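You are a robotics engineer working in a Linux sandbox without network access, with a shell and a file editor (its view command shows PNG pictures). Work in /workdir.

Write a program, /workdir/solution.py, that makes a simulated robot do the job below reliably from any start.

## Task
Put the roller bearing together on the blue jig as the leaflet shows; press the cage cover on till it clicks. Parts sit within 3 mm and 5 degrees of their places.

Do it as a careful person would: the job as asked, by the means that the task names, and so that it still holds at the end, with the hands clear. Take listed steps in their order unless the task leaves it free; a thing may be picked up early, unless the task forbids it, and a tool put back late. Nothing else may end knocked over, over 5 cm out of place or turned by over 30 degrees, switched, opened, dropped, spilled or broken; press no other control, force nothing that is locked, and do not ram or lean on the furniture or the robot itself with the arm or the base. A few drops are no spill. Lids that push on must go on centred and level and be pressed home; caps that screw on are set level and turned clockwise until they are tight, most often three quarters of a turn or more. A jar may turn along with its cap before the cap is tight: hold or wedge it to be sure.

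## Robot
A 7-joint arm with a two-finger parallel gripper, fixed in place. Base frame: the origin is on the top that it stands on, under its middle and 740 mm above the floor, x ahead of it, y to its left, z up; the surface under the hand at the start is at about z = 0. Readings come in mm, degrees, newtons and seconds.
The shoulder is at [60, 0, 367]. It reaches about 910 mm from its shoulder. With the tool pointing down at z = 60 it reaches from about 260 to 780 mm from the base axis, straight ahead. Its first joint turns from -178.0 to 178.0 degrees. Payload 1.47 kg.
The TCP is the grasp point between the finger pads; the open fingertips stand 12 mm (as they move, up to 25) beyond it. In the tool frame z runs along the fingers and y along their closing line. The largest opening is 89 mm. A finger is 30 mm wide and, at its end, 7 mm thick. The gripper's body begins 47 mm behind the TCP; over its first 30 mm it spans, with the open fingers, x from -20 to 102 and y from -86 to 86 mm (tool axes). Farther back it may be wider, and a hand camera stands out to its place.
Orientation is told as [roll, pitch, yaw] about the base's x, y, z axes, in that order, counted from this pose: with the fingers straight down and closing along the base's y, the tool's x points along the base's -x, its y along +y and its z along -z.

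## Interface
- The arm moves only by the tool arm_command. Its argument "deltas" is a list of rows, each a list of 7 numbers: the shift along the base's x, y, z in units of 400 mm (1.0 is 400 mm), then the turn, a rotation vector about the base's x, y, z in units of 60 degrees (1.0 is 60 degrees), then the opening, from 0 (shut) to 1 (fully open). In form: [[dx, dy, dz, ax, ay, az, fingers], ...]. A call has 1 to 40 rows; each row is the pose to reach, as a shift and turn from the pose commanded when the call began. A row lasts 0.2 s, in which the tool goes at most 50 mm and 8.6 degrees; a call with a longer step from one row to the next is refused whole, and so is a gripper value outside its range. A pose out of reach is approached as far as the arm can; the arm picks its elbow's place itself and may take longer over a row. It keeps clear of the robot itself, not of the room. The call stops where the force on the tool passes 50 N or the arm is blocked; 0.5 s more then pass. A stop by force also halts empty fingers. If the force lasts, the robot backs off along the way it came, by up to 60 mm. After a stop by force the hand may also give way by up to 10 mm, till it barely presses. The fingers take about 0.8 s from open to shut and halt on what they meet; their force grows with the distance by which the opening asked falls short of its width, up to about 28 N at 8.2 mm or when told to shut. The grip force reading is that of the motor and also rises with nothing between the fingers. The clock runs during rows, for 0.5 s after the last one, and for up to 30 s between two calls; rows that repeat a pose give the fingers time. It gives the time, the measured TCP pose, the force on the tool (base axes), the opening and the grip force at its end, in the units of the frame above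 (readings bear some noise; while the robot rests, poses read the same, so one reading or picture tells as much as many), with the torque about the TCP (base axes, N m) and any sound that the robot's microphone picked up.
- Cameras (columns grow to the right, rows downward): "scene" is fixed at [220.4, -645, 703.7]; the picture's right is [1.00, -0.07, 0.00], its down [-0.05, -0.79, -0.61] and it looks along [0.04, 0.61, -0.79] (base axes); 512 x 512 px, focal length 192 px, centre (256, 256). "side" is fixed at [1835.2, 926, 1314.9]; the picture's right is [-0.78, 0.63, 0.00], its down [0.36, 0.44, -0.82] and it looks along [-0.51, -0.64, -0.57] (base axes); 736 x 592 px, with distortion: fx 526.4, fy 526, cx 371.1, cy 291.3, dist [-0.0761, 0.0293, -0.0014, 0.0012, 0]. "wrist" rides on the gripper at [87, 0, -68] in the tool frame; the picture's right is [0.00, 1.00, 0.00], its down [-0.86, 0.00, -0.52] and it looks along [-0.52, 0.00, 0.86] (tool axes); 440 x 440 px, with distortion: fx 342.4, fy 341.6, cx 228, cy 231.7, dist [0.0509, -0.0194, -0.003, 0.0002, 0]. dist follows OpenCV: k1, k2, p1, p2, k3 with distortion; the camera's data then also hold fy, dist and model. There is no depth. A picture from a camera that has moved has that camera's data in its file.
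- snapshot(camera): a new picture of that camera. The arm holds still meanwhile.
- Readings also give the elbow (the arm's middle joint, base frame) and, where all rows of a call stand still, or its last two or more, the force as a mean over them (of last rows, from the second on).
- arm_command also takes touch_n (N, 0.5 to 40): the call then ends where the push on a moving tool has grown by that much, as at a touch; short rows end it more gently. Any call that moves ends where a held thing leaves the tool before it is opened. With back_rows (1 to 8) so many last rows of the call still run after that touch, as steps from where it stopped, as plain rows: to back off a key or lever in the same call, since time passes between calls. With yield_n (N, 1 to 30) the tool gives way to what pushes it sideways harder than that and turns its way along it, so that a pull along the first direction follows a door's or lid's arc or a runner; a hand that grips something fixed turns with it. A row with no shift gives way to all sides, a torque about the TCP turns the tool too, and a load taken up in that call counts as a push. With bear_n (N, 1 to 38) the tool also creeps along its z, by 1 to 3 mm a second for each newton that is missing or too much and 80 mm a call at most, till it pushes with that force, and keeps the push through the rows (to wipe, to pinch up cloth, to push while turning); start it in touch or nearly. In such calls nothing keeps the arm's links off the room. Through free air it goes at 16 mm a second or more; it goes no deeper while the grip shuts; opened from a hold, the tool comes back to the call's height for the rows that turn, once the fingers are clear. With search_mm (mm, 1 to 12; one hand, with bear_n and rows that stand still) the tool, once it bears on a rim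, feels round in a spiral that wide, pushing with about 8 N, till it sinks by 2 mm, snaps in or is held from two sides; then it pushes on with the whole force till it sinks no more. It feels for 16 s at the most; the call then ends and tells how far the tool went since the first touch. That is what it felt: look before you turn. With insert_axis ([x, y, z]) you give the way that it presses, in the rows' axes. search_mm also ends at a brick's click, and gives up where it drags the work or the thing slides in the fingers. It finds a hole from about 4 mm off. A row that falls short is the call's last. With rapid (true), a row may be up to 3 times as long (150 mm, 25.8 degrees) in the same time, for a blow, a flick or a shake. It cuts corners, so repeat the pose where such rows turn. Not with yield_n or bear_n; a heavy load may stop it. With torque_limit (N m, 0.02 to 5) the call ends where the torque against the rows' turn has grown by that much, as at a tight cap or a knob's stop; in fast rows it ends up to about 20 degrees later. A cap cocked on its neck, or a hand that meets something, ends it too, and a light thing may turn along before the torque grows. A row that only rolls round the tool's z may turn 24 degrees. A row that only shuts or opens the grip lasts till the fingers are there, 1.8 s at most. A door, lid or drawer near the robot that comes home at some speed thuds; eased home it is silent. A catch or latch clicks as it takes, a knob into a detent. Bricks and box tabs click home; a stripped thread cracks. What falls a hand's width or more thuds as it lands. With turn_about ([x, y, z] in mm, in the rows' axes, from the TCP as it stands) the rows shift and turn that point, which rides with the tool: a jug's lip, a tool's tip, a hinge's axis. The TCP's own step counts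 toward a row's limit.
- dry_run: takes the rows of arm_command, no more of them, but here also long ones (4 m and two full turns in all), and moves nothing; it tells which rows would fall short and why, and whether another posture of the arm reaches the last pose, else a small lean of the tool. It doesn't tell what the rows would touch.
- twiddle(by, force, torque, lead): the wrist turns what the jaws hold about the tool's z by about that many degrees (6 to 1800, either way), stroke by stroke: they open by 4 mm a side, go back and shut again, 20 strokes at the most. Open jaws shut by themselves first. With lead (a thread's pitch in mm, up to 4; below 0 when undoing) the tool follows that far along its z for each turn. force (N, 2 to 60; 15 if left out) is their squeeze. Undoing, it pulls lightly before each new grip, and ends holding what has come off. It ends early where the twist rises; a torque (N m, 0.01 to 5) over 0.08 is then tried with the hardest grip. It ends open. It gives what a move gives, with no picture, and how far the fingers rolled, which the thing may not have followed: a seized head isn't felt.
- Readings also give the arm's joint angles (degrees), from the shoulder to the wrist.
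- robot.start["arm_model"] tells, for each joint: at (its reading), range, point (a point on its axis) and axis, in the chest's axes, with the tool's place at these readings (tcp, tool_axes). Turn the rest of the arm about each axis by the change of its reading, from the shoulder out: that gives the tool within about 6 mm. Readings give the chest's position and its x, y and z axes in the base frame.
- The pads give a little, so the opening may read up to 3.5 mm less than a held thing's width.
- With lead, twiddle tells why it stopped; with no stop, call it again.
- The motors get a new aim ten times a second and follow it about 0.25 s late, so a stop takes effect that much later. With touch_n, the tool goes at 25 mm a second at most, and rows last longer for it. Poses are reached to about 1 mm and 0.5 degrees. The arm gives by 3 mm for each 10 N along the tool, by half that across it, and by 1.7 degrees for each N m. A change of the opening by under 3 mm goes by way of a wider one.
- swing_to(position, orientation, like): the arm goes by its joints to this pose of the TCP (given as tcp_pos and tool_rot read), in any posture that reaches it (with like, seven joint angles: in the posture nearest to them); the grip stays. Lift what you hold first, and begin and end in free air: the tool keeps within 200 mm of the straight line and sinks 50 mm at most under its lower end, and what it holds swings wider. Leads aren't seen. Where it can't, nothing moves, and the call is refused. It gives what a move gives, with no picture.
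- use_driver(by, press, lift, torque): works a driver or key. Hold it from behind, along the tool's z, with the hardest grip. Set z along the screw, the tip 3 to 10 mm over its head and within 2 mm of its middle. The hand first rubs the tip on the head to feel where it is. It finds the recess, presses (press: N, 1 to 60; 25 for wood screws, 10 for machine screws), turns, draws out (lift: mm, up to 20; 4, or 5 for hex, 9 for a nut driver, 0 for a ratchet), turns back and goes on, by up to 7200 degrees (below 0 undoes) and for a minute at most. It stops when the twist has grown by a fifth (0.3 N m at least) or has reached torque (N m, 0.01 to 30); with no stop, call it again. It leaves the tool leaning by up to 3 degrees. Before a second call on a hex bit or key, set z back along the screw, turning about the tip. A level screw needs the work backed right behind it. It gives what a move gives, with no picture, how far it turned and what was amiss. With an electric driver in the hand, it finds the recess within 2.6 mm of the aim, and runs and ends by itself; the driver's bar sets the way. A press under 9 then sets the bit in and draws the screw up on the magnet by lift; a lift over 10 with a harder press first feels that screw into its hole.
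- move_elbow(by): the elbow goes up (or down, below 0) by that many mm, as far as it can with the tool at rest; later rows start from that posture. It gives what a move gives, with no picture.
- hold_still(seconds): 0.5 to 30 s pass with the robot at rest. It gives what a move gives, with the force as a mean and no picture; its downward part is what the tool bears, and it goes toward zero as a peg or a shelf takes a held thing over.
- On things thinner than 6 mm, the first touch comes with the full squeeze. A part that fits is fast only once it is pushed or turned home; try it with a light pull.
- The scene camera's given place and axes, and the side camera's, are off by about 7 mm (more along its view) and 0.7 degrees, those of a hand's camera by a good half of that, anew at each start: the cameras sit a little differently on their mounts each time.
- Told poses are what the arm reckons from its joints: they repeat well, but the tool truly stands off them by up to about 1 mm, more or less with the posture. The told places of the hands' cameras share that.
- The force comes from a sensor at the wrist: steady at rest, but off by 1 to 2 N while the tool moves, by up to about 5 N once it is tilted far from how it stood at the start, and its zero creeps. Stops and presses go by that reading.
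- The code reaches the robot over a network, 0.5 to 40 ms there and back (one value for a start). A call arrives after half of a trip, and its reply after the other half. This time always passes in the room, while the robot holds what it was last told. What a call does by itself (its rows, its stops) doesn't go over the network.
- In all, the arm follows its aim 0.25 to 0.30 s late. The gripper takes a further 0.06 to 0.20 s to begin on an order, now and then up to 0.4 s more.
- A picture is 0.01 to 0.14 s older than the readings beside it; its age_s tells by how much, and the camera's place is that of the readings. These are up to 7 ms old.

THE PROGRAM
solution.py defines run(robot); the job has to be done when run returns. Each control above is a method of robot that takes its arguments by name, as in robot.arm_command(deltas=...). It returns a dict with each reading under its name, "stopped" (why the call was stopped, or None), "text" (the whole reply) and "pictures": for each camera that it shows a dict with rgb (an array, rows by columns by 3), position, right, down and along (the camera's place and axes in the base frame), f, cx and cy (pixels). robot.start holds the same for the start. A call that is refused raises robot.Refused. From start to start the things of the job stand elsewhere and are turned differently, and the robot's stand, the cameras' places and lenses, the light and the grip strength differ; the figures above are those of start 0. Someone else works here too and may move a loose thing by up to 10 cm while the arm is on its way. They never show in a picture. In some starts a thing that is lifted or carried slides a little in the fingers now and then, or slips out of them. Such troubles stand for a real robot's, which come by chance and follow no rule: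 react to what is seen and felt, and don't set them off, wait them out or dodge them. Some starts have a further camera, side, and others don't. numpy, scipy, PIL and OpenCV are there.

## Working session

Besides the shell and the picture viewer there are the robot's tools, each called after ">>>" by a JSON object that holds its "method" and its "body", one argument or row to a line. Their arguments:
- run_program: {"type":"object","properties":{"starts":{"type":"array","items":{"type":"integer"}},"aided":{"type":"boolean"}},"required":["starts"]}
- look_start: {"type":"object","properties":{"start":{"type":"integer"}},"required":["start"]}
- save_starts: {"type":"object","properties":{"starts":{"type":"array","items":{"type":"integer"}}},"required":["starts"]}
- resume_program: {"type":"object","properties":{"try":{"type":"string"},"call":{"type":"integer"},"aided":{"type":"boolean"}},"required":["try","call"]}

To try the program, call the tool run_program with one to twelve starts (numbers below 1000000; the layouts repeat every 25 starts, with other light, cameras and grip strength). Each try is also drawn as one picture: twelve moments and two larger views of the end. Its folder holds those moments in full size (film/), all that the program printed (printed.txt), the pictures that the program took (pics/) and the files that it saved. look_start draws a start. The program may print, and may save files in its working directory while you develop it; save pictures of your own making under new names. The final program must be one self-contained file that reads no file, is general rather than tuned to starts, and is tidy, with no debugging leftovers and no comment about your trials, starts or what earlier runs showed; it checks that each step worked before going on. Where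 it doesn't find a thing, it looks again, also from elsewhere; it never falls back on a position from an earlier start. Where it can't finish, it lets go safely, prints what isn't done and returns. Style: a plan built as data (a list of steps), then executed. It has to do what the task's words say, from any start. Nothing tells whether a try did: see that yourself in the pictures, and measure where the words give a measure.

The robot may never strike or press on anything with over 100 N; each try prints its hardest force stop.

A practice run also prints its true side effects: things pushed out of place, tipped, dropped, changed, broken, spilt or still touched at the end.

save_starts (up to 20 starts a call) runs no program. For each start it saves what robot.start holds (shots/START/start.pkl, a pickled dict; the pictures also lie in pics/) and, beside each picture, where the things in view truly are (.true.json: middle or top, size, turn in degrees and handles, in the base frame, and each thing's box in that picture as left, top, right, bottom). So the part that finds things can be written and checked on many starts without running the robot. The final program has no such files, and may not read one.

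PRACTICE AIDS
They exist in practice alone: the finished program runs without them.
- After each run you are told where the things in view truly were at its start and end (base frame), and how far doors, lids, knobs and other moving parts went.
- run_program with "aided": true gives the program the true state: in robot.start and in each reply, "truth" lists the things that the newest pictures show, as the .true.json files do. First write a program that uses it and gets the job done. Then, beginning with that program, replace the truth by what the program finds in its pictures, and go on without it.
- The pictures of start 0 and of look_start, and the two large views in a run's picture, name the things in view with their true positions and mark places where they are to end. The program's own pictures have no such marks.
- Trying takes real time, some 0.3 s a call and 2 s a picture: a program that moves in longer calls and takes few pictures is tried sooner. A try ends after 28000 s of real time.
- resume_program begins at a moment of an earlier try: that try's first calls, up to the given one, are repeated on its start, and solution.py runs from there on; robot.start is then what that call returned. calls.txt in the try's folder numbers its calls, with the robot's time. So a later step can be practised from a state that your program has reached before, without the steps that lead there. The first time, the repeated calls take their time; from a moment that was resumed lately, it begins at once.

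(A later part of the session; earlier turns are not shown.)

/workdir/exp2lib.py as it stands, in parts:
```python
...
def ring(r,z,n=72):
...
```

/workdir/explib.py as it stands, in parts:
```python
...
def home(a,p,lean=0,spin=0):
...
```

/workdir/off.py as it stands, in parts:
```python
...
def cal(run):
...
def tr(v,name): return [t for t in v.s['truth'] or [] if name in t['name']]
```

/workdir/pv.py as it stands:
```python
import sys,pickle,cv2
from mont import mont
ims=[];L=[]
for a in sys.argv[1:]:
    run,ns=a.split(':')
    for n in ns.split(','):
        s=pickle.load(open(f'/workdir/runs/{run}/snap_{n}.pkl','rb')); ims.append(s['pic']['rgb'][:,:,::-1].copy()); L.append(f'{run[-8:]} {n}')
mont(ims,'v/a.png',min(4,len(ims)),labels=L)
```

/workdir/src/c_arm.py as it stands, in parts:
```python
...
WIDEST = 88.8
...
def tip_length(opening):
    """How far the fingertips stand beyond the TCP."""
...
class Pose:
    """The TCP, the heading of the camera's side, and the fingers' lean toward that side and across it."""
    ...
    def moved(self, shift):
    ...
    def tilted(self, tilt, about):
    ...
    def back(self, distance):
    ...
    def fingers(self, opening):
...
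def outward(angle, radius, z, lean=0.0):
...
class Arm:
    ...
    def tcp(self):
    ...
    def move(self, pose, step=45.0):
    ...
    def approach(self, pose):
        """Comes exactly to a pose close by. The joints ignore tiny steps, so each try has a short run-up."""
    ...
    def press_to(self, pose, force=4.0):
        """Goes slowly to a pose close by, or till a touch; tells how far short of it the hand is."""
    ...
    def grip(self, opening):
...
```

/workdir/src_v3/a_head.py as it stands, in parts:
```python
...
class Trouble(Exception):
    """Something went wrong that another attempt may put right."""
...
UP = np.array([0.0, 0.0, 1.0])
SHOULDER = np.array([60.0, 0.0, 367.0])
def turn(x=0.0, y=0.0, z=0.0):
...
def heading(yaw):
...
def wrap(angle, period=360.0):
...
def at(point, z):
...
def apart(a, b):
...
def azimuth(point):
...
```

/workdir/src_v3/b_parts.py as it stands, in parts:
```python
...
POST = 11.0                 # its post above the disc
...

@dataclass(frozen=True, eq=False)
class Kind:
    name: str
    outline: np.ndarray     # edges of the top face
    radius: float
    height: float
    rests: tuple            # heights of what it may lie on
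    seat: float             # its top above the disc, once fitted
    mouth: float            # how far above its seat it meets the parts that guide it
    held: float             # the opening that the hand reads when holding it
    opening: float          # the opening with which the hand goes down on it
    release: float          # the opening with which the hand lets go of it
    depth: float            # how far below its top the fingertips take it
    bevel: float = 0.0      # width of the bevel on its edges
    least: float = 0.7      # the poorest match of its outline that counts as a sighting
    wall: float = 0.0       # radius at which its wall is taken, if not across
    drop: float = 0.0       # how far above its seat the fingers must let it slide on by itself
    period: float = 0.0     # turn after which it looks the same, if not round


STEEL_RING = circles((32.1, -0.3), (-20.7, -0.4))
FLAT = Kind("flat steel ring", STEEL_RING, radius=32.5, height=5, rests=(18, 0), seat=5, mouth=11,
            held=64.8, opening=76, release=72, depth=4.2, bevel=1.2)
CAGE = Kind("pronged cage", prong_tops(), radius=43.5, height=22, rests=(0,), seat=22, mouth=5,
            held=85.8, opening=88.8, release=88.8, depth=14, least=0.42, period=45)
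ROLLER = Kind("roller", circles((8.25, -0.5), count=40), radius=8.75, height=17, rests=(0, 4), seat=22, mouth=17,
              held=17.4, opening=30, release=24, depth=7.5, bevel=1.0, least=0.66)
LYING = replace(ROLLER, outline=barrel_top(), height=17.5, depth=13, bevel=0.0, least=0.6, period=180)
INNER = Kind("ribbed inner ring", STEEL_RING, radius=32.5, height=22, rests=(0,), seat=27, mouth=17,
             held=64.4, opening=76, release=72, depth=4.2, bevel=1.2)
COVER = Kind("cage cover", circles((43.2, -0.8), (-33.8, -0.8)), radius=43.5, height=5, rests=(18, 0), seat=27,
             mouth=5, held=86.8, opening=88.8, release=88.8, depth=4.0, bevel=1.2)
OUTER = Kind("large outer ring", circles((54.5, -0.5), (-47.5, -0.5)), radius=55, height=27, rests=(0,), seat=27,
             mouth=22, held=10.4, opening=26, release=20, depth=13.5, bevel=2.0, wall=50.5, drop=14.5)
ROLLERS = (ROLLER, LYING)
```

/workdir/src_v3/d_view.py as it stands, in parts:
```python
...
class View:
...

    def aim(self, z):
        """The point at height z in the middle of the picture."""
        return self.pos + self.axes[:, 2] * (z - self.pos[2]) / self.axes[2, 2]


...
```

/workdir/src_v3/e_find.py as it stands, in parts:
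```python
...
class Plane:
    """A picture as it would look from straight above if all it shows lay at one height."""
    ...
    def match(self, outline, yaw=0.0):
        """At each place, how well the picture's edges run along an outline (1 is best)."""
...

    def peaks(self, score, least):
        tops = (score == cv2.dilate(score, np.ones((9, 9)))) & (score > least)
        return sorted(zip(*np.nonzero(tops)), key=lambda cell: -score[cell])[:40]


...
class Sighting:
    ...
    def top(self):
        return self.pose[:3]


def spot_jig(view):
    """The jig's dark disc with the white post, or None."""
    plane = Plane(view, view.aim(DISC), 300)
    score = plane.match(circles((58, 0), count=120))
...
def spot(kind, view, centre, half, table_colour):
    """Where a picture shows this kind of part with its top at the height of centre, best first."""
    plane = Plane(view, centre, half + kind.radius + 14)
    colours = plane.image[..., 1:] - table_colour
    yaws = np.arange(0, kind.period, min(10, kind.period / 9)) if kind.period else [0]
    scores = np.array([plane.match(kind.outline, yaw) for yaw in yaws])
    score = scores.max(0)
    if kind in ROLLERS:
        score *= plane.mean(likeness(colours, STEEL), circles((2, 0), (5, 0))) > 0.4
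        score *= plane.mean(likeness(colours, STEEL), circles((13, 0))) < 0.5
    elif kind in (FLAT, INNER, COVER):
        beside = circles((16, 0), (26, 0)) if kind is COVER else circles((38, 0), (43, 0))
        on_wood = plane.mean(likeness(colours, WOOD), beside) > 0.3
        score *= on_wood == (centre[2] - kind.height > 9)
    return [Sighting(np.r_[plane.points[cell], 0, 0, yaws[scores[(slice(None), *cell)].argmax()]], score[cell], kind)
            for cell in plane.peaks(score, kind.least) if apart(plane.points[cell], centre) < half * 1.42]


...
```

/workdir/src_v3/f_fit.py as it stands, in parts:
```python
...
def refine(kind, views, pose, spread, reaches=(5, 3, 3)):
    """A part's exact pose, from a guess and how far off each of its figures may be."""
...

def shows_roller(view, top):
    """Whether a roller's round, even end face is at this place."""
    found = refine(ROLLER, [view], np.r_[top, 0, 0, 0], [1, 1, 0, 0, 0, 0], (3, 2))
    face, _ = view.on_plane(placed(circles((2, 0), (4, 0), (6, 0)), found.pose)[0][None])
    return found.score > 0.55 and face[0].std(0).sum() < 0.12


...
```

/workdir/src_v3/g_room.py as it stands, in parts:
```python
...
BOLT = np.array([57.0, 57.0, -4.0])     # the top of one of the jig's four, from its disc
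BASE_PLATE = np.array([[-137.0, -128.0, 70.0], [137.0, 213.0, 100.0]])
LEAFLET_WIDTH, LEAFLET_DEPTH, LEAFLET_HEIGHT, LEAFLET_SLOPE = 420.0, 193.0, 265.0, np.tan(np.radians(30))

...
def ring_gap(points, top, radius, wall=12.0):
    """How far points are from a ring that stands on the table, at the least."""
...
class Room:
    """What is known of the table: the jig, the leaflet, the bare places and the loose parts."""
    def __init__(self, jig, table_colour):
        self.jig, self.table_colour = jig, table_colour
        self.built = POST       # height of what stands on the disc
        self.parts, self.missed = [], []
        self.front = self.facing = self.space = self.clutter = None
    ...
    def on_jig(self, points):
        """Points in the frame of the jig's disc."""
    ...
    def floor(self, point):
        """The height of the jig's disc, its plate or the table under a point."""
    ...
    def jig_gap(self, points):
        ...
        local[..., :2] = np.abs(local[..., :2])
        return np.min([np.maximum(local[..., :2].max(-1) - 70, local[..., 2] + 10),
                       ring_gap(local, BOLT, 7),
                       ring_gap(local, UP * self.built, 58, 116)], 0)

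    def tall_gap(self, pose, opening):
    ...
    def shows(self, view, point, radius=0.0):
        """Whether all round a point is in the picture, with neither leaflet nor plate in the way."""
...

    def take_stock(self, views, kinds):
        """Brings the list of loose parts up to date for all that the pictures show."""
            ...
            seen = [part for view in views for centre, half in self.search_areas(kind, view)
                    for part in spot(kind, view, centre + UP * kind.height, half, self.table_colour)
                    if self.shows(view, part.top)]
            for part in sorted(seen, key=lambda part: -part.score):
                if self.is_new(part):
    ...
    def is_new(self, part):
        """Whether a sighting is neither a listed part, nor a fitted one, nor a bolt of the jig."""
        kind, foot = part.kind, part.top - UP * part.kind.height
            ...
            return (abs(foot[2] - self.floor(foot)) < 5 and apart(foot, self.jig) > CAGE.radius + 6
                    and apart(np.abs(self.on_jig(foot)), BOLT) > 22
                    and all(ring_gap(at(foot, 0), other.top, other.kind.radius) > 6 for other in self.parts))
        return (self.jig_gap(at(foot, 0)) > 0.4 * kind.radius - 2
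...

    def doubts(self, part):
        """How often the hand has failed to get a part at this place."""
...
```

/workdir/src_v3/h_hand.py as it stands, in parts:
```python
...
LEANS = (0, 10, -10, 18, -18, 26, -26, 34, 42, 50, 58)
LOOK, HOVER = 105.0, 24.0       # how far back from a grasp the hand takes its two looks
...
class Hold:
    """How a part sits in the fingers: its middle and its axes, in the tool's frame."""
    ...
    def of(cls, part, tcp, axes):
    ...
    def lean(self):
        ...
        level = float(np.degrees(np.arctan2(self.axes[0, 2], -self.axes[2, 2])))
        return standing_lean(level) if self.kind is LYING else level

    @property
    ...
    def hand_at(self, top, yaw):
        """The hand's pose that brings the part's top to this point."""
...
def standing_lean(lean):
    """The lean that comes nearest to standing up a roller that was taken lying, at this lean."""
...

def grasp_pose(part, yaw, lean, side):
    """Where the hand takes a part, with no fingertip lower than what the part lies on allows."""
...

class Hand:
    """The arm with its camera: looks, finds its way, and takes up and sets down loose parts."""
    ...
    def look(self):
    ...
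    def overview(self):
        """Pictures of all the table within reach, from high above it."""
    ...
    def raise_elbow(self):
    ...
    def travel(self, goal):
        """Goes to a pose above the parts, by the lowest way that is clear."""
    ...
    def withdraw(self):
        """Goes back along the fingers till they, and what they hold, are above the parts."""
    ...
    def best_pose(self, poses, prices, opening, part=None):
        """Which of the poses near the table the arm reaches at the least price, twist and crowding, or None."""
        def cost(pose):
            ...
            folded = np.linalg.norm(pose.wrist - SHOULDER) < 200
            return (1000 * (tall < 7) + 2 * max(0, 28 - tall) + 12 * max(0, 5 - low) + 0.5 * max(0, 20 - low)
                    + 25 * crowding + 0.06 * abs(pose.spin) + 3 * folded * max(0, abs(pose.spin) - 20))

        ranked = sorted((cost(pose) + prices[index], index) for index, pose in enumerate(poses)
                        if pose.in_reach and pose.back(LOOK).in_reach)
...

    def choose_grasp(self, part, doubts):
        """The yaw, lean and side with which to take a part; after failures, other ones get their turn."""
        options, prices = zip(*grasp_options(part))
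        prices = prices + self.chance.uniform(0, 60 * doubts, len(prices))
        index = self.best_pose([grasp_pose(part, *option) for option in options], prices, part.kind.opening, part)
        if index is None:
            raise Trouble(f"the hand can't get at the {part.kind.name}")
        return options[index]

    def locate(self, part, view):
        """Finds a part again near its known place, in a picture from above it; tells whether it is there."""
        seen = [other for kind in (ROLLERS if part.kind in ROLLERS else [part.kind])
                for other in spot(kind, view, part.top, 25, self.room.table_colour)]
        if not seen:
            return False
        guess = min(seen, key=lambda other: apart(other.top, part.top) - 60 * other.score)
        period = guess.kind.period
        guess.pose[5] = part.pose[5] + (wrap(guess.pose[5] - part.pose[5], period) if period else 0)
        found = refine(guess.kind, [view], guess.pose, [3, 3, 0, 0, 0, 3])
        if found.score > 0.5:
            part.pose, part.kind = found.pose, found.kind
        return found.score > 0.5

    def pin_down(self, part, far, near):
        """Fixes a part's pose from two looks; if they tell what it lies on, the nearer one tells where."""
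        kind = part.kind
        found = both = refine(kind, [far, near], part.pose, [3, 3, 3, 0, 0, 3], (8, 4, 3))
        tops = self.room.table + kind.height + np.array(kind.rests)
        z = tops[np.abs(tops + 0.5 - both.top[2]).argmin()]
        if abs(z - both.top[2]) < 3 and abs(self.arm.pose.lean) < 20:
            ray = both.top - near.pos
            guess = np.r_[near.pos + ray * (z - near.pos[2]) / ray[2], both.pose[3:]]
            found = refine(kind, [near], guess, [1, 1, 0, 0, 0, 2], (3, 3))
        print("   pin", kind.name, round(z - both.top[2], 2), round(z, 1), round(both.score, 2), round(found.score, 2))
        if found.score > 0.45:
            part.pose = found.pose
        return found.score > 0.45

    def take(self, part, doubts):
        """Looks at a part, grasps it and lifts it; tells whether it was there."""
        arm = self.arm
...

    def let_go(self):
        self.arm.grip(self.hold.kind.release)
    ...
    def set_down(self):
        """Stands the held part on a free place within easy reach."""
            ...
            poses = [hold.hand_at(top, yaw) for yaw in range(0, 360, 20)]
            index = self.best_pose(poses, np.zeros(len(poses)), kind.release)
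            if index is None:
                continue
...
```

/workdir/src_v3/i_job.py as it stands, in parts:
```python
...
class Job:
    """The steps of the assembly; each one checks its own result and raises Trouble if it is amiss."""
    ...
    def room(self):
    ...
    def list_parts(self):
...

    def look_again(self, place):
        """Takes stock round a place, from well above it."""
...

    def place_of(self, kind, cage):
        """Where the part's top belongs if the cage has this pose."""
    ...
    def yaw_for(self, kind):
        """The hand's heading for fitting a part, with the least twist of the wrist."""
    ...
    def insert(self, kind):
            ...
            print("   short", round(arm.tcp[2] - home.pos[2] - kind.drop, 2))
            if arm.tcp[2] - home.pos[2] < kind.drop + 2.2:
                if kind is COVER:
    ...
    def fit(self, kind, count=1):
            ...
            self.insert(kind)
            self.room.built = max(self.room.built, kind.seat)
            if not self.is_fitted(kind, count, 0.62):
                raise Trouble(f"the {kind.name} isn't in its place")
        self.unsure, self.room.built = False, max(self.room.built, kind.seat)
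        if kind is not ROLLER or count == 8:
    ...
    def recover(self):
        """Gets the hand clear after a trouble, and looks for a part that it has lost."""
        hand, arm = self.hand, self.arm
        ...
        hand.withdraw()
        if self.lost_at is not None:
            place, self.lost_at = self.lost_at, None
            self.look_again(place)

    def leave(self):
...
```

```bash
cd /workdir && cat > ed.py <<'EOF'
def sub(f,a,b,n=1):
    f='/workdir/src/'+f if '/' not in f else f
    s=open(f).read(); assert s.count(a)>=1,(f,a)
    if n==1: assert s.count(a)==1,(f,a,s.count(a))
    open(f,'w').write(s.replace(a,b))
def cut(f,a,b,new):
    """replace from the start of a up to (not including) b"""
    f='/workdir/src/'+f if '/' not in f else f
    s=open(f).read(); i=s.index(a); j=s.index(b,i) if b else len(s)
    open(f,'w').write(s[:i]+new+s[j:])
EOF
python - <<'EOF'
from ed import *
f='b_parts.py'
sub(f,'''    period: float = 0.0 ''','''    spare: float = 2.2      # how much higher it may stop and still settle when let go
    period: float = 0.0 ''')
sub(f,'depth=7.5, bevel=1.0, least=0.66)','depth=7.5, bevel=1.0, least=0.66, spare=8.5)')

f='e_find.py'
sub(f,'''        return self.pose[:3]
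''','''        return self.pose[:3]

    @property
    def tilt(self):
        return float(np.hypot(*self.pose[3:5]))
''')
sub(f,'''    def peaks(self, score, least):''','''    def best_match(self, kind):
        """At each place, the best match of a kind of part, and the yaw that gives it."""
        yaws = np.arange(0, kind.period, min(10, kind.period / 9)) if kind.period else np.zeros(1)
        scores = np.array([self.match(kind.outline, yaw) for yaw in yaws])
        return scores.max(0), yaws[scores.argmax(0)]

    def peaks(self, score, least):''')
sub(f,'''    yaws = np.arange(0, kind.period, min(10, kind.period / 9)) if kind.period else [0]
    scores = np.array([plane.match(kind.outline, yaw) for yaw in yaws])
    score = scores.max(0)
''','''    score, yaw = plane.best_match(kind)
''')
sub(f,'''    return [Sighting(np.r_[plane.points[cell], 0, 0, yaws[scores[(slice(None), *cell)].argmax()]], score[cell], kind)
''','''    return [Sighting(np.r_[plane.points[cell], 0, 0, yaw[cell]], score[cell], kind)
''')

f='f_fit.py'
sub(f,'''def shows_roller(''','''def spot_askew(kind, views, centre):
    """Poses in which a ring may lie near a point of the table, at any height and tilt, best first."""
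    guesses = []
    for view, level in product(views, range(4, 60, 10)):
        plane = Plane(view, centre + UP * (level + kind.height), 90 + kind.radius)
        score, yaw = plane.best_match(kind)
        guesses += [Sighting(np.r_[plane.points[cell], 0, 0, yaw[cell]], score[cell], kind)
                    for cell in plane.peaks(score, 0.2)[:4]]
    return guesses


def shows_roller(''')

f='g_room.py'
sub(f,"self.built = POST       # height of what stands on the disc","self.built = np.array([20.0, POST])     # radius and height of what stands on the disc")
sub(f,'''        return np.min([np.maximum(local[..., :2].max(-1) - 70, local[..., 2] + 10),
                       ring_gap(local, BOLT, 7),
                       ring_gap(local, UP * self.built, 58, 116)], 0)
''','''        return np.min([np.maximum(local[..., :2].max(-1) - 70, local[..., 2] + 10), ring_gap(local, BOLT, 7),
                       *(ring_gap(local, UP * z, radius, 2 * radius) for radius, z in ((58, 0), self.built))], 0)
''')

f='h_hand.py'
sub(f,'''        return standing_lean(level) if self.kind is LYING else level
''','''        return standing_lean(level) if self.kind is LYING and abs(self.axes[1, 0]) < 0.7 else level
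''')
cut(f,'def grasp_pose(','class Hand:','''@dataclass
class Grasp:
    """A way to take a part: the hand's twist and lean in the part's frame, the wall it takes and how deep."""
    twist: float
    lean: float
    side: int
    depth: float
    price: float        # for the handling that it leaves to do

    def pose(self, part):
        """Where the hand takes the part, with no fingertip lower than what the part lies on allows."""
        kind, yaw = part.kind, part.pose[5] + self.twist
        axes = Pose(part.top, yaw, self.lean).axes
        pad = part.top - UP * self.depth / 2 + self.side * kind.wall * axes[:, 1]
        pose = Pose(pad - axes[:, 2] * (tip_length(kind.held) - self.depth / 2), yaw, self.lean)
        foot = part.top[2] - kind.height
        on_rails = kind in (FLAT, COVER) and 14 < foot < 21 and not part.tilt
        too_low = foot + (-9 if on_rails else 0.7) - pose.fingers(kind.held)[:, 2].min()
        if self.lean and too_low > 0:
            pose = pose.moved(UP * too_low + heading(yaw) * np.clip(too_low / np.tan(np.radians(self.lean)), -9, 9))
        return pose.tilted(part.pose[3:5], part.top)


def grasps(kind, doubts):
    """The ways to take a part. A lying roller is stood up by its barrel, or else moved clear by its end faces."""
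    for lean in LEANS:
        price = 30 * (lean != 0) + 0.5 * abs(lean)
        if kind is LYING:
            for twist in (0, 180):
                yield Grasp(twist, lean, 0, kind.depth, 2 * (90 - abs(standing_lean(lean) - lean)) + 100 * doubts)
                yield Grasp(twist + 90, lean, 0, 6.7, 150 + price)
        else:
            twists = range(0, 360, kind.period if kind.period and not lean else 15)
            for twist, side in product(twists, (1, -1) if kind.wall else (0,)):
                yield Grasp(twist, lean, side, kind.depth, price)


''')
sub(f,'''            return (1000 * (tall < 7) + 2 * max(0, 28 - tall) + 12 * max(0, 5 - low) + 0.5 * max(0, 20 - low)
                    + 25 * crowding + 0.06 * abs(pose.spin) + 3 * folded * max(0, abs(pose.spin) - 20))
''','''            return (1000 * (tall < 7) + 2 * max(0, 28 - tall)
                    + 200 * (low < 0) + 12 * max(0, 5 - low) + 0.5 * max(0, 20 - low) + 25 * crowding
                    + 0.06 * abs(pose.spin) + 3 * folded * max(0, abs(pose.spin) - 20))
''')
cut(f,'    def choose_grasp(','    def let_go(','''    def choose_grasp(self, part, doubts):
        """The best way to take a part; after failures, other ones get their turn."""
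        options = list(grasps(part.kind, doubts))
        prices = [grasp.price + self.chance.uniform(0, 60 * doubts) for grasp in options]
        index = self.best_pose([grasp.pose(part) for grasp in options], prices, part.kind.opening, part)
        if index is None:
            raise Trouble(f"the hand can't get at the {part.kind.name}")
        return options[index]

    def locate(self, part, view):
        """Finds a part again near its known place, in a picture from above it; tells whether it is there."""
        kinds = ROLLERS if part.kind in ROLLERS else [part.kind]
        seen = [replace(part, pose=part.pose.copy())] if part.tilt else [
            other for kind in kinds for other in spot(kind, view, part.top, 25, self.room.table_colour)]
        if not seen:
            return False
        guess = min(seen, key=lambda other: apart(other.top, part.top) - 60 * other.score)
        period = guess.kind.period
        guess.pose[5] = part.pose[5] + (wrap(guess.pose[5] - part.pose[5], period) if period else 0)
        found = refine(guess.kind, [view], guess.pose, [3, 3, *[2 * bool(part.tilt)] * 3, 3])
        if found.score > 0.5:
            part.pose, part.kind = found.pose, found.kind
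        return found.score > 0.5

    def pin_down(self, part, far, near):
        """Fixes a part's pose from two looks; if they tell what it lies on, the nearer one tells where."""
        kind = part.kind
        found = refine(kind, [far, near], part.pose, [3, 3, 3, *[4 * (kind is not ROLLER)] * 2, 3], (8, 4, 3))
        tops = self.room.table + kind.height + np.array(kind.rests)
        z = tops[np.abs(tops + 0.5 - found.top[2]).argmin()]
        print("   pin", kind.name, round(z - found.top[2], 2), round(z, 1), found.pose[3:5].round(1), round(found.score, 2))
        if found.tilt < 2.5 and abs(z - found.top[2]) < 3:
            found = refine(kind, [far, near], found.pose * [1, 1, 1, 0, 0, 1], [3, 3, 3, 0, 0, 3], (4, 3))
            if abs(self.arm.pose.lean) < 20:
                ray = found.top - near.pos
                guess = np.r_[near.pos + ray * (z - near.pos[2]) / ray[2], found.pose[3:]]
                found = refine(kind, [near], guess, [1, 1, 0, 0, 0, 2], (3, 3))
        if found.score > 0.45:
            part.pose = found.pose
        return found.score > 0.45

    def take(self, part, doubts):
        """Looks at a part, grasps it and lifts it; tells whether it was there."""
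        arm = self.arm
        arm.grip(part.kind.opening)
        for _ in range(3):
            known, grasp = replace(part), self.choose_grasp(part, doubts)
            self.travel(grasp.pose(part).back(LOOK))
            far = self.look()
            if not self.locate(part, far):
                return False
            if part.kind is known.kind and apart(known.top, part.top) < 8 and abs(part.pose[5] - known.pose[5]) < 15:
                break
        kind = part.kind
        arm.move(grasp.pose(part).back(HOVER + grasp.depth / 2), 25)
        if kind is not LYING and not self.pin_down(part, far, self.look()):
            return False
        arm.approach(grasp.pose(part).back(grasp.depth + 3))
        if arm.press_to(grasp.pose(part)) > 0.4 * grasp.depth:
            raise Trouble(f"a finger met something on its way round the {kind.name}")
        arm.grip(0)
        if abs(arm.width - kind.held) > (1.5 if kind in ROLLERS else 2.5):
            raise Trouble(f"the fingers didn't close on the {kind.name}")
        self.room.parts.remove(part)
        self.hold = Hold.of(part, arm.tcp, arm.axes)
        self.hold.middle[1] = -grasp.side * kind.wall
        self.withdraw()
        return True

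''')
sub(f,'''            index = self.best_pose(poses, np.zeros(len(poses)), kind.release)
''','''            cramped = [max(0, 340 - np.linalg.norm(pose.wrist - SHOULDER)) for pose in poses]
            index = self.best_pose(poses, cramped, kind.release)
''')

f='i_job.py'
sub(f,"if arm.tcp[2] - home.pos[2] < kind.drop + 2.2:","if arm.tcp[2] - home.pos[2] < kind.drop + kind.spare:")
sub(f,'''            self.room.built = max(self.room.built, kind.seat)
            if not''','''            if not''')
sub(f,"self.unsure, self.room.built = False, max(self.room.built, kind.seat)","self.unsure, self.room.built = False, np.maximum(self.room.built, (kind.radius + 3, kind.seat))")
EOF
grep -n "built" src/*.py; grep -h "w1[5-9]\.[0-9] g2" runs/022*/printed.txt | grep "arm_c 1 " | sed 's/.* w\([0-9.]*\) g.*/\1/' | sort | uniq -c; ./sh.sh 022_start227 318 332 200
```

```text
src/g_room.py:33:        self.built = np.array([20.0, POST])     # radius and height of what stands on the disc
src/g_room.py:90:                       *(ring_gap(local, UP * z, radius, 2 * radius) for radius, z in ((58, 0), self.built))], 0)
src/i_job.py:205:        self.unsure, self.room.built = False, np.maximum(self.room.built, (kind.radius + 3, kind.seat))
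      1 15.1
      6 17.0
      7 17.1
     26 17.2
     22 17.3
      7 17.5
     10 17.6
      5 17.7
      2 17.8
  #318 5  t369.8 [524.4 196.7 142.7] [-0.3 0.2 -120.2] F[-0.1 0.2 0.4] w30.1 g0.0 J[43 24 -21 120 14 38 -47]  
  #319 snap 68
  #320 5  t371.5 [526.9 199.2 64.7] [-0.3 0.2 -120.2] F[0.1 0.4 0.7] w30.1 g0.0 J[39 35 -15 118 19 29 -50]  
  #321 snap 69
   pin roller -0.83 17.7 0.65 0.62
  #322 5  t373.1 [524.5 198.2 45.6] [-0.3 0.1 -120.2] F[0.0 0.5 0.7] w30.1 g0.0 J[38 38 -14 118 20 26 -51]  
  #323 4  t374.4 [524.9 199.1 45.9] [-0.3 0.1 -120.2] F[0.0 0.1 0.6] w30.1 g0.0 J[38 38 -14 118 20 26 -51]  
  #324 4  t375.7 [524.5 198.8 45.4] [0.2 0.2 -120.2] F[-0.2 0.3 0.4] w30.1 g0.0 J[38 38 -14 119 20 26 -51]  
  #325 5 {'touch_n': 4.0} t377.3 [525.4 198.7 37.0] [0.2 0.1 -120.2] F[-0.6 0.2 1.4] w30.1 g0.1 J[38 39 -14 118 20 25 -51] STOP 5 touch
  #326 1  t378.4 [525.4 198.7 36.9] [0.2 0.1 -120.2] F[0.0 0.3 0.6] w0.0 g22.7 J[38 39 -14 118 20 25 -51]  
stand roller 6 in a pocket: the fingers didn't close on the roller
  #327 1  t379.9 [525.6 198.7 37.2] [0.2 0.1 -120.2] F[0.4 0.3 1.1] w8.0 g0.1 J[38 39 -14 118 20 25 -51]  
  #328 6  t381.6 [524.9 198.2 82.8] [0.2 0.2 -120.2] F[-0.1 0.4 0.5] w8.0 g0.0 J[40 32 -16 120 17 30 -49]  
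  #330 5  t383.9 [504.0 79.0 157.3] [0.2 0.1 -120.2] F[0.0 0.2 0.5] w8.0 g0.2 J[34 14 -23 132 9 35 -57]  
  #331 snap 70
   cage [ 0.87 -0.83 -1.19] 0.74
  #332 1  t385.1 [504.4 79.8 157.1] [0.2 0.1 -120.2] F[-0.1 0.1 0.5] w30.1 g0.1 J[34 14 -23 132 10 35 -56]  
```

```bash
cd /workdir && grep -l "w15.1 g2" runs/022*/printed.txt; grep -h -B8 -A10 "arm_c 1 .*w15.1 g2" runs/022*/printed.txt | cut -c1-170; python pv.py 022_start227:68,69,71,72
```

```text
runs/022_start226/printed.txt
  #346 dry every row is in reach
  #347 arm_c 10  t402.3 [489.2 -124.2 130.5] [-0.1 -18.1 -119.9] F[1.1 -0.2 -0.7] w30.4 g0.0 J[-21 20 12 127 -31 44 -46]  
  #348 snap 76
  #349 arm_c 4  t403.8 [479.4 -146.3 59.3] [-0.2 -18.0 -123.8] F[1.2 0.1 -0.3] w30.4 g0.2 J[-21 31 7 125 -36 36 -40]  
  #350 arm_c 4  t405.1 [476.7 -150.0 45.5] [-0.2 -18.0 -123.8] F[1.3 0.0 -0.6] w30.4 g0.1 J[-21 33 6 125 -38 34 -39]  
  #351 arm_c 4  t406.5 [477.7 -150.8 46.0] [-0.2 -17.9 -123.8] F[1.7 -0.2 -0.4] w30.4 g0.1 J[-21 33 6 125 -37 34 -39]  
  #352 arm_c 4  t407.8 [477.3 -150.2 45.7] [-0.1 -17.9 -123.8] F[1.3 -0.3 -0.6] w30.4 g0.0 J[-21 33 6 125 -38 34 -38]  
  #353 arm_c 7 {'touch_n': 4.0} t409.7 [475.8 -152.7 35.4] [0.0 -18.0 -123.9] F[0.7 0.4 0.8] w30.1 g0.1 J[-20 34 5 125 -38 33 -38] stopped in row 7: the force on the tool
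  #354 arm_c 1  t410.9 [476.8 -153.3 36.7] [0.0 -17.9 -123.8] F[1.5 0.4 2.6] w15.1 g20.0 J[-20 34 5 125 -38 33 -38]  {'mean force': [1.11 0.52 1.47]}
  #355 arm_c 7  t412.0 [474.7 -153.1 43.0] [-0.1 -17.9 -123.8] F[0.9 -0.3 -0.2] w0.0 g15.4 J[-21 33 5 125 -38 34 -38] stopped in row 3: the held thing left the tool; the 
stand roller 8 in a pocket: the part slipped out of the fingers
  #356 arm_c 1  t412.9 [474.5 -153.1 43.3] [-0.1 -18.0 -123.8] F[1.5 -0.3 1.1] w7.9 g0.2 J[-21 33 5 126 -38 34 -38]  {'mean force': [1.32 -0.01 0.78]}
  #357 arm_c 6  t414.7 [479.2 -145.0 84.7] [-0.1 -18.0 -123.8] F[1.3 -0.1 -0.5] w7.9 g0.1 J[-21 26 8 126 -34 39 -42]  
  #358 arm_c 1  t416.2 [479.3 -145.0 84.5] [-0.1 -18.0 -123.8] F[1.5 -0.2 -0.4] w88.7 g0.1 J[-21 27 8 126 -34 39 -42]  {'mean force': [1.34 -0.03 -0.37]}
  #359 dry every row is in reach
  #360 arm_c 14  t419.6 [436.8 -139.8 300.0] [0.1 31.0 159.8] F[1.7 -0.4 -0.1] w88.7 g0.1 J[-36 -30 20 161 25 18 -18]  
  #361 snap 77
  #362 dry every row is in reach
  #363 arm_c 6  t422.9 [411.6 -227.0 157.3] [-0.3 -0.1 159.6] F[1.2 -0.4 -0.4] w88.7 g0.1 J[-51 8 17 139 -4 33 -10]  
```

View /workdir/v/a.png

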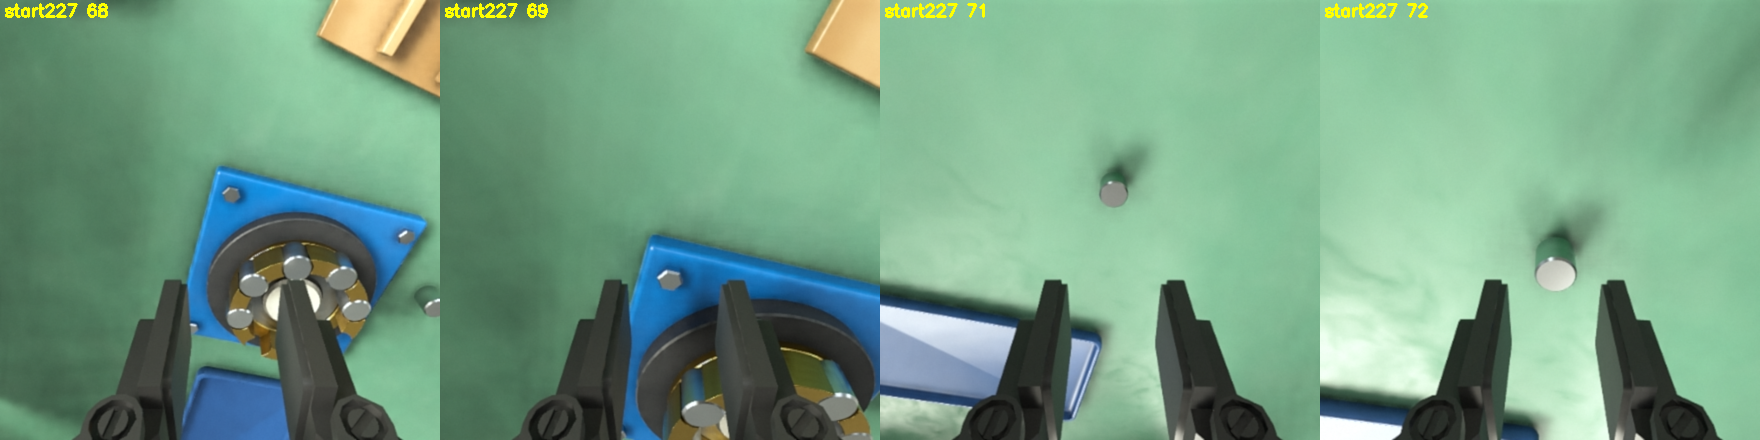

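```bash
cd /workdir && python - <<'EOF'
from ed import *
f='e_find.py'
sub(f,'''    elif kind in (FLAT, INNER, COVER):
''','''    elif kind in (FLAT, INNER, COVER) and half > 100:
''')
f='f_fit.py'
cut(f,'def spot_askew(','def shows_roller(','''def refine_freely(kind, views, pose, reaches=(8, 4, 3)):
    """A ring's pose, with its height and tilt; a tilt too slight to be told from none counts as none."""
    found = refine(kind, views, pose, [3, 3, 5, 6, 6, 3], reaches)
    if found.tilt < 2.5:
        found = refine(kind, views, found.pose * [1, 1, 1, 0, 0, 1], [3, 3, 3, 0, 0, 3], (4, 3))
    return found


def spot_askew(kind, view, centre):
    """Where a picture hints at a ring near a point of the table, at any height, best first."""
    hints = []
    for level in range(4, 60, 10):
        plane = Plane(view, centre + UP * (level + kind.height), 90 + kind.radius)
        score, yaw = plane.best_match(kind)
        hints += [Sighting(np.r_[plane.points[cell], 0, 0, yaw[cell]], score[cell], kind)
                  for cell in plane.peaks(score, 0.2)[:4]]
    return sorted(hints, key=lambda hint: -hint.score)


''')
f='g_room.py'
sub(f,'''                    for part in spot(kind, view, centre + UP * kind.height, half, self.table_colour)
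                    if self.shows(view, part.top)]
''','''                    for part in self.spot(kind, view, centre + UP * kind.height, half) if self.shows(view, part.top)]
''')
sub(f,'''    def take_stock(''','''    def spot(self, kind, view, centre, half):
        """The sightings of a kind of part, but for the jig's bolts, which look like rollers."""
        def is_bolt(part):
            point = view.meets(part.top, self.jig[2] + BOLT[2])
            return kind in ROLLERS and apart(np.abs(self.on_jig(point)), BOLT) < 11

        return [part for part in spot(kind, view, centre, half, self.table_colour) if not is_bolt(part)]

    def take_stock(''')
sub(f,'''        """Whether a sighting is neither a listed part, nor a fitted one, nor a bolt of the jig."""''','''        """Whether a sighting is neither a listed part nor a fitted one."""''')
sub(f,'''                    and apart(np.abs(self.on_jig(foot)), BOLT) > 22
''','')
sub(f,'''    def doubts(''','''    def find_askew(self, kind, views, place):
        """Lists a ring that lies near a place, be it tilted or on top of something."""
        def may_be(ring):
            return (ring.top[2] - kind.height > self.floor(ring.top) - 7
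                    and all(apart(ring.top, other.top) > 12 for other in others))

        others = [part for part in self.parts if part.kind is not kind]
        hints = [hint for view in views for hint in spot_askew(kind, view, at(place, self.table)) if may_be(hint)]
        rings = []
        for hint in sorted(hints, key=lambda hint: -hint.score)[:10]:
            showing = [view for view in views if self.shows(view, hint.top, kind.radius)]
            if len(showing) > 1:
                rings += [refine_freely(kind, showing, hint.pose + [0, 0, 0, *tilt, 0], (8, 5, 3)) for tilt in TILTS]
        best = max(filter(may_be, rings), key=lambda ring: ring.score, default=None)
        print("   askew", kind.name, best and (best.pose.round(1), round(best.score, 2)))
        if best and best.score > 0.72:
            self.parts = others + [best]

    def doubts(''')
sub(f,'''LEAFLET_WIDTH, LEAFLET_DEPTH,''','''TILTS = ((0, 0), (14, 0), (0, 14), (-14, 0), (0, -14))
LEAFLET_WIDTH, LEAFLET_DEPTH,''')
f='d_view.py'
sub(f,'''    def aim(self, z):
        """The point at height z in the middle of the picture."""
        return self.pos + self.axes[:, 2] * (z - self.pos[2]) / self.axes[2, 2]
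''','''    def meets(self, point, z):
        """Where the line of sight through a point has the height z."""
        return self.pos + (point - self.pos) * (z - self.pos[2]) / (point[2] - self.pos[2])

    def aim(self, z):
        """The point at height z in the middle of the picture."""
        return self.meets(self.pos + self.axes[:, 2], z)
''')
f='h_hand.py'
sub(f,'''for other in spot(kind, view, part.top, 25, self.room.table_colour)]''','''for other in self.room.spot(kind, view, part.top, 25)]''')
cut(f,'''        found = refine(kind, [far, near], part.pose, [3, 3, 3, *''','''        if found.score > 0.45:
            part.pose''','''        found = (refine(kind, [far, near], part.pose, [3, 3, 3, 0, 0, 0], (8, 4, 3)) if kind is ROLLER
                 else refine_freely(kind, [far, near], part.pose))
        tops = self.room.table + kind.height + np.array(kind.rests)
        z = tops[np.abs(tops + 0.5 - found.top[2]).argmin()]
        print("   pin", kind.name, round(z - found.top[2], 2), round(z, 1), found.pose[3:5].round(1), round(found.score, 2))
        if not found.tilt and abs(z - found.top[2]) < 3 and abs(self.arm.pose.lean) < 20:
            found = refine(kind, [near], np.r_[near.meets(found.top, z), found.pose[3:]], [1, 1, 0, 0, 0, 2], (3, 3))
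''')
f='i_job.py'
cut(f,'    def look_again(','    def place_of(','''    def search(self, kind, place):
        """Takes stock round the place where a part went missing, from three sides."""
        self.arm.grip(WIDEST)
        out = np.clip(apart(place, SHOULDER) - 40, 300, 640)
        lean = np.interp(apart(place, SHOULDER), [200, 400], [3, 31])
        views = []
        for aside in (-60, 0, 60):
            self.hand.travel(outward(azimuth(place) + np.degrees(aside / out), out, 300, lean))
            views.append(self.hand.look())
        self.room.take_stock(views, self.wanted)
        if kind not in ROLLERS:
            self.room.find_askew(kind, views, place)

    def fetch(self, kind):
        """Ends with the part held level."""
        hand, room, searched = self.hand, self.room, False
        if self.lost_at is not None and not hand.hold:
            self.search(kind, self.lost_at)
        for _ in range(12):
            if hand.hold and hand.hold.is_level:
                self.lost_at = None
                return
            if hand.hold:
                hand.set_down()
            part = max((part for part in room.parts if part.kind.name == kind.name), default=None,
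                       key=lambda part: part.score - 0.3 * room.doubts(part))
            if not searched and (part is None or room.doubts(part) > 2):
                self.views, searched = hand.overview(), True
                self.list_parts()
            elif part:
                hand.raise_elbow()
                room.missed.append(part.top)
                if hand.take(part, room.doubts(part) - 1):
                    room.missed.pop()
                else:
                    room.parts.remove(part)
                    hand.withdraw()
                    self.search(kind, part.top)
        raise Trouble(f"no {kind.name} is to be found")

''')
sub(f,'''        """Gets the hand clear after a trouble, and looks for a part that it has lost."""''','''        """Gets the hand clear after a trouble, and notes where it has lost a part."""''')
sub(f,'''        if self.lost_at is not None:
            place, self.lost_at = self.lost_at, None
            self.look_again(place)
''','')
EOF
cat > src/dev.py <<'EOF'


# ---- development wrapper (not part of the final program) ----
import pickle as _pk, time as _time, traceback as _tb
_real_run = run
_INJECT = dict(ring=0.9, roller=0.0, again=0.0, near=0.7, salt=1)
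_J = []
_init = Job.__init__
def _init2(self, robot):
    _init(self, robot); _J.append(self)
Job.__init__ = _init2
class _Spy:
    def __init__(s, robot):
        s._r = robot; s.start = robot.start; s.Refused = robot.Refused; s._n = 0; s._last = robot.start; s._calls = 0
        s._rng = np.random.default_rng([_INJECT['salt'], int(robot.start['pictures']['wrist']['rgb'].sum())])
        s._plan = None; s._done = set(); s._watch = None
    def _command(s, **kw):
        rows = kw['deltas']; job = _J[-1] if _J else None
        if job and job.hand.hold and rows[0][6] == 0:
            kind = job.hand.hold.kind
            if s._plan is None:
                key = (kind.name, len(job.filled))
                p = _INJECT['again'] if key in s._done else _INJECT['roller' if kind in ROLLERS else 'ring']
                if kind.name in _INJECT: p = _INJECT[kind.name] * (key not in s._done)
                s._plan = ('no', 0)
                if s._rng.random() < p:
                    s._plan = ('near', s._rng.choice([1, 12, 40, 70]) * s._rng.uniform(0.5, 1)) if s._rng.random() < _INJECT['near'] else ('time', s._last['t'] + s._rng.uniform(0.3, 4.6))
                if job.hand.hold.is_level or s._plan[0] == 'time': s._done.add(key)
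            k = None
            if s._plan[0] == 'time' and s._last['t'] + 0.2 * len(rows) + 0.5 > s._plan[1]:
                k = int(np.clip((s._plan[1] - s._last['t']) / 0.2, 0, len(rows) - 1))
            if s._plan[0] == 'near':
                seat = job.hand.hold.hand_at(job.place_of(kind if kind is not LYING else ROLLER, job.cage), job.yaw_for(kind if kind is not LYING else ROLLER)).pos
                near = [i for i, r in enumerate(rows) if apart(job.arm.aim + np.array(r[:3]) * 400, seat) < s._plan[1] + 0.3]
                k = near[0] + (s._plan[1] < 1) if near else None
            if k is not None and 'touch_n' not in kw:
                wide = min(1.0, (s._last['grip_width'] + 12) / WIDEST)
                rows = rows + rows[-1:] * 4
                new = rows[:k] + [r[:6] + [wide] for r in rows[k:k + 2] + rows[k + 1:k + 2] * 2]
                s._r.arm_command(deltas=new); s._calls += 1
                r = dict(s._r.arm_command(deltas=[[0, 0, 0, 0, 0, 0, 0]])); r['stopped'] = 'injected'
                print('   inject', kind.name, s._plan[0], round(s._plan[1], 1), 'at', (np.array(r['tcp_pos']) - job.room.jig[:3]).round(), 'w', r['grip_width'])
                s._plan = ('no', 0); s._watch = kind.name.split()[-1] if kind in ROLLERS or kind is COVER else kind.name
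                return r
        elif not (job and job.hand.hold):
            s._plan = None
        return s._r.arm_command(**kw)
    def __getattr__(s, name):
        f = s._command if name == 'arm_command' else getattr(s._r, name)
        def call(**kw):
            r = f(**kw); s._calls += 1
            if name == 'snapshot':
                s._n += 1
                _pk.dump({'pic': r['pictures'][kw['camera']], 'last': {k: v for k, v in s._last.items() if k not in ('pictures', 'truth', 'arm_model')}, 'truth': r.get('truth')}, open(f'snap_{s._n}.pkl', 'wb'))
                print(f'  #{s._calls} snap {s._n}')
                if s._watch and r.get('truth'):
                    jig = _J[-1].room.jig
                    ts = [t for t in r['truth'] if s._watch in t['name'] and (s._watch != 'roller' or t['tilt'] or apart(t['centre'], jig) < 100 and not (abs(apart(t['centre'], jig) - 37.5) < 2.5 and t['centre'][2] < 38))]
                    if ts: print('   inject truth', [((np.array(t['centre']) - [*jig[:2], 0]).round().tolist(), t['tilt']) for t in ts]); s._watch = None
            elif name == 'dry_run':
                print(f'  #{s._calls} dry', r['text'].replace('\n', ' | ')[:160])
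            else:
                s._last = r
                extra = {k: v for k, v in r.items() if k in ('heard', 'mean force') or 'reach' in k}
                opts = {k: v for k, v in kw.items() if k not in ('deltas', 'position', 'orientation', 'like')}
                print(f'  #{s._calls} {name[:5]} {len(kw.get("deltas", []))} {opts or ""} t{r["t"]} {r["tcp_pos"]} {r["tool_rot"]} F{r["ft_force"]} w{r["grip_width"]} g{r["grip_force"]} J{[round(x) for x in r["joint angles"]]} {(r["stopped"] or "")[:70]} {extra or ""}'.replace(', ', ' '))
            return r
        return call
def run(robot):
    t = _time.process_time()
    try:
        (_body if '_body' in globals() else _real_run)(_Spy(robot))
    except Exception:
        print('EXCEPTION', _tb.format_exc())
    print('cpu', round(_time.process_time() - t, 1))
    print("\n" * 3000)
EOF
./mk.sh && cat > t25.py <<'EOF'
from off import *
import time
def room_for(run):
    off,jig,m,tc=cal(run); r=Room(jig,tc); r.front=np.array([5000.,0,0]); r.facing=180; return r,off,m
for run,ns,kind in (('022_start238',(38,39),CAGE),):
    r,off,m=room_for(run); vs=[view(run,n,m,off) for n in ns]
    t=time.time(); r.find_askew(kind,vs,r.jig[:3]); print(time.time()-t, r.jig, tr(vs[0],kind.name))
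EOF
python t25.py
```

```text
1429 solution.py
   askew pronged cage (array([487.5, 142.5,  46.4,   4. ,  -0. ,   4.6]), 0.92)
3.179425001144409 [488.04 148.69  22.7    0.     0.   -45.08] [{'name': 'pronged cage', 'centre': [488.0, 143.0, 37.0], 'size': [87.0, 87.0, 22.0], 'yaw': -40.0, 'tilt': 5, 'foot_top_z': [21.0, 52.0]}]
```

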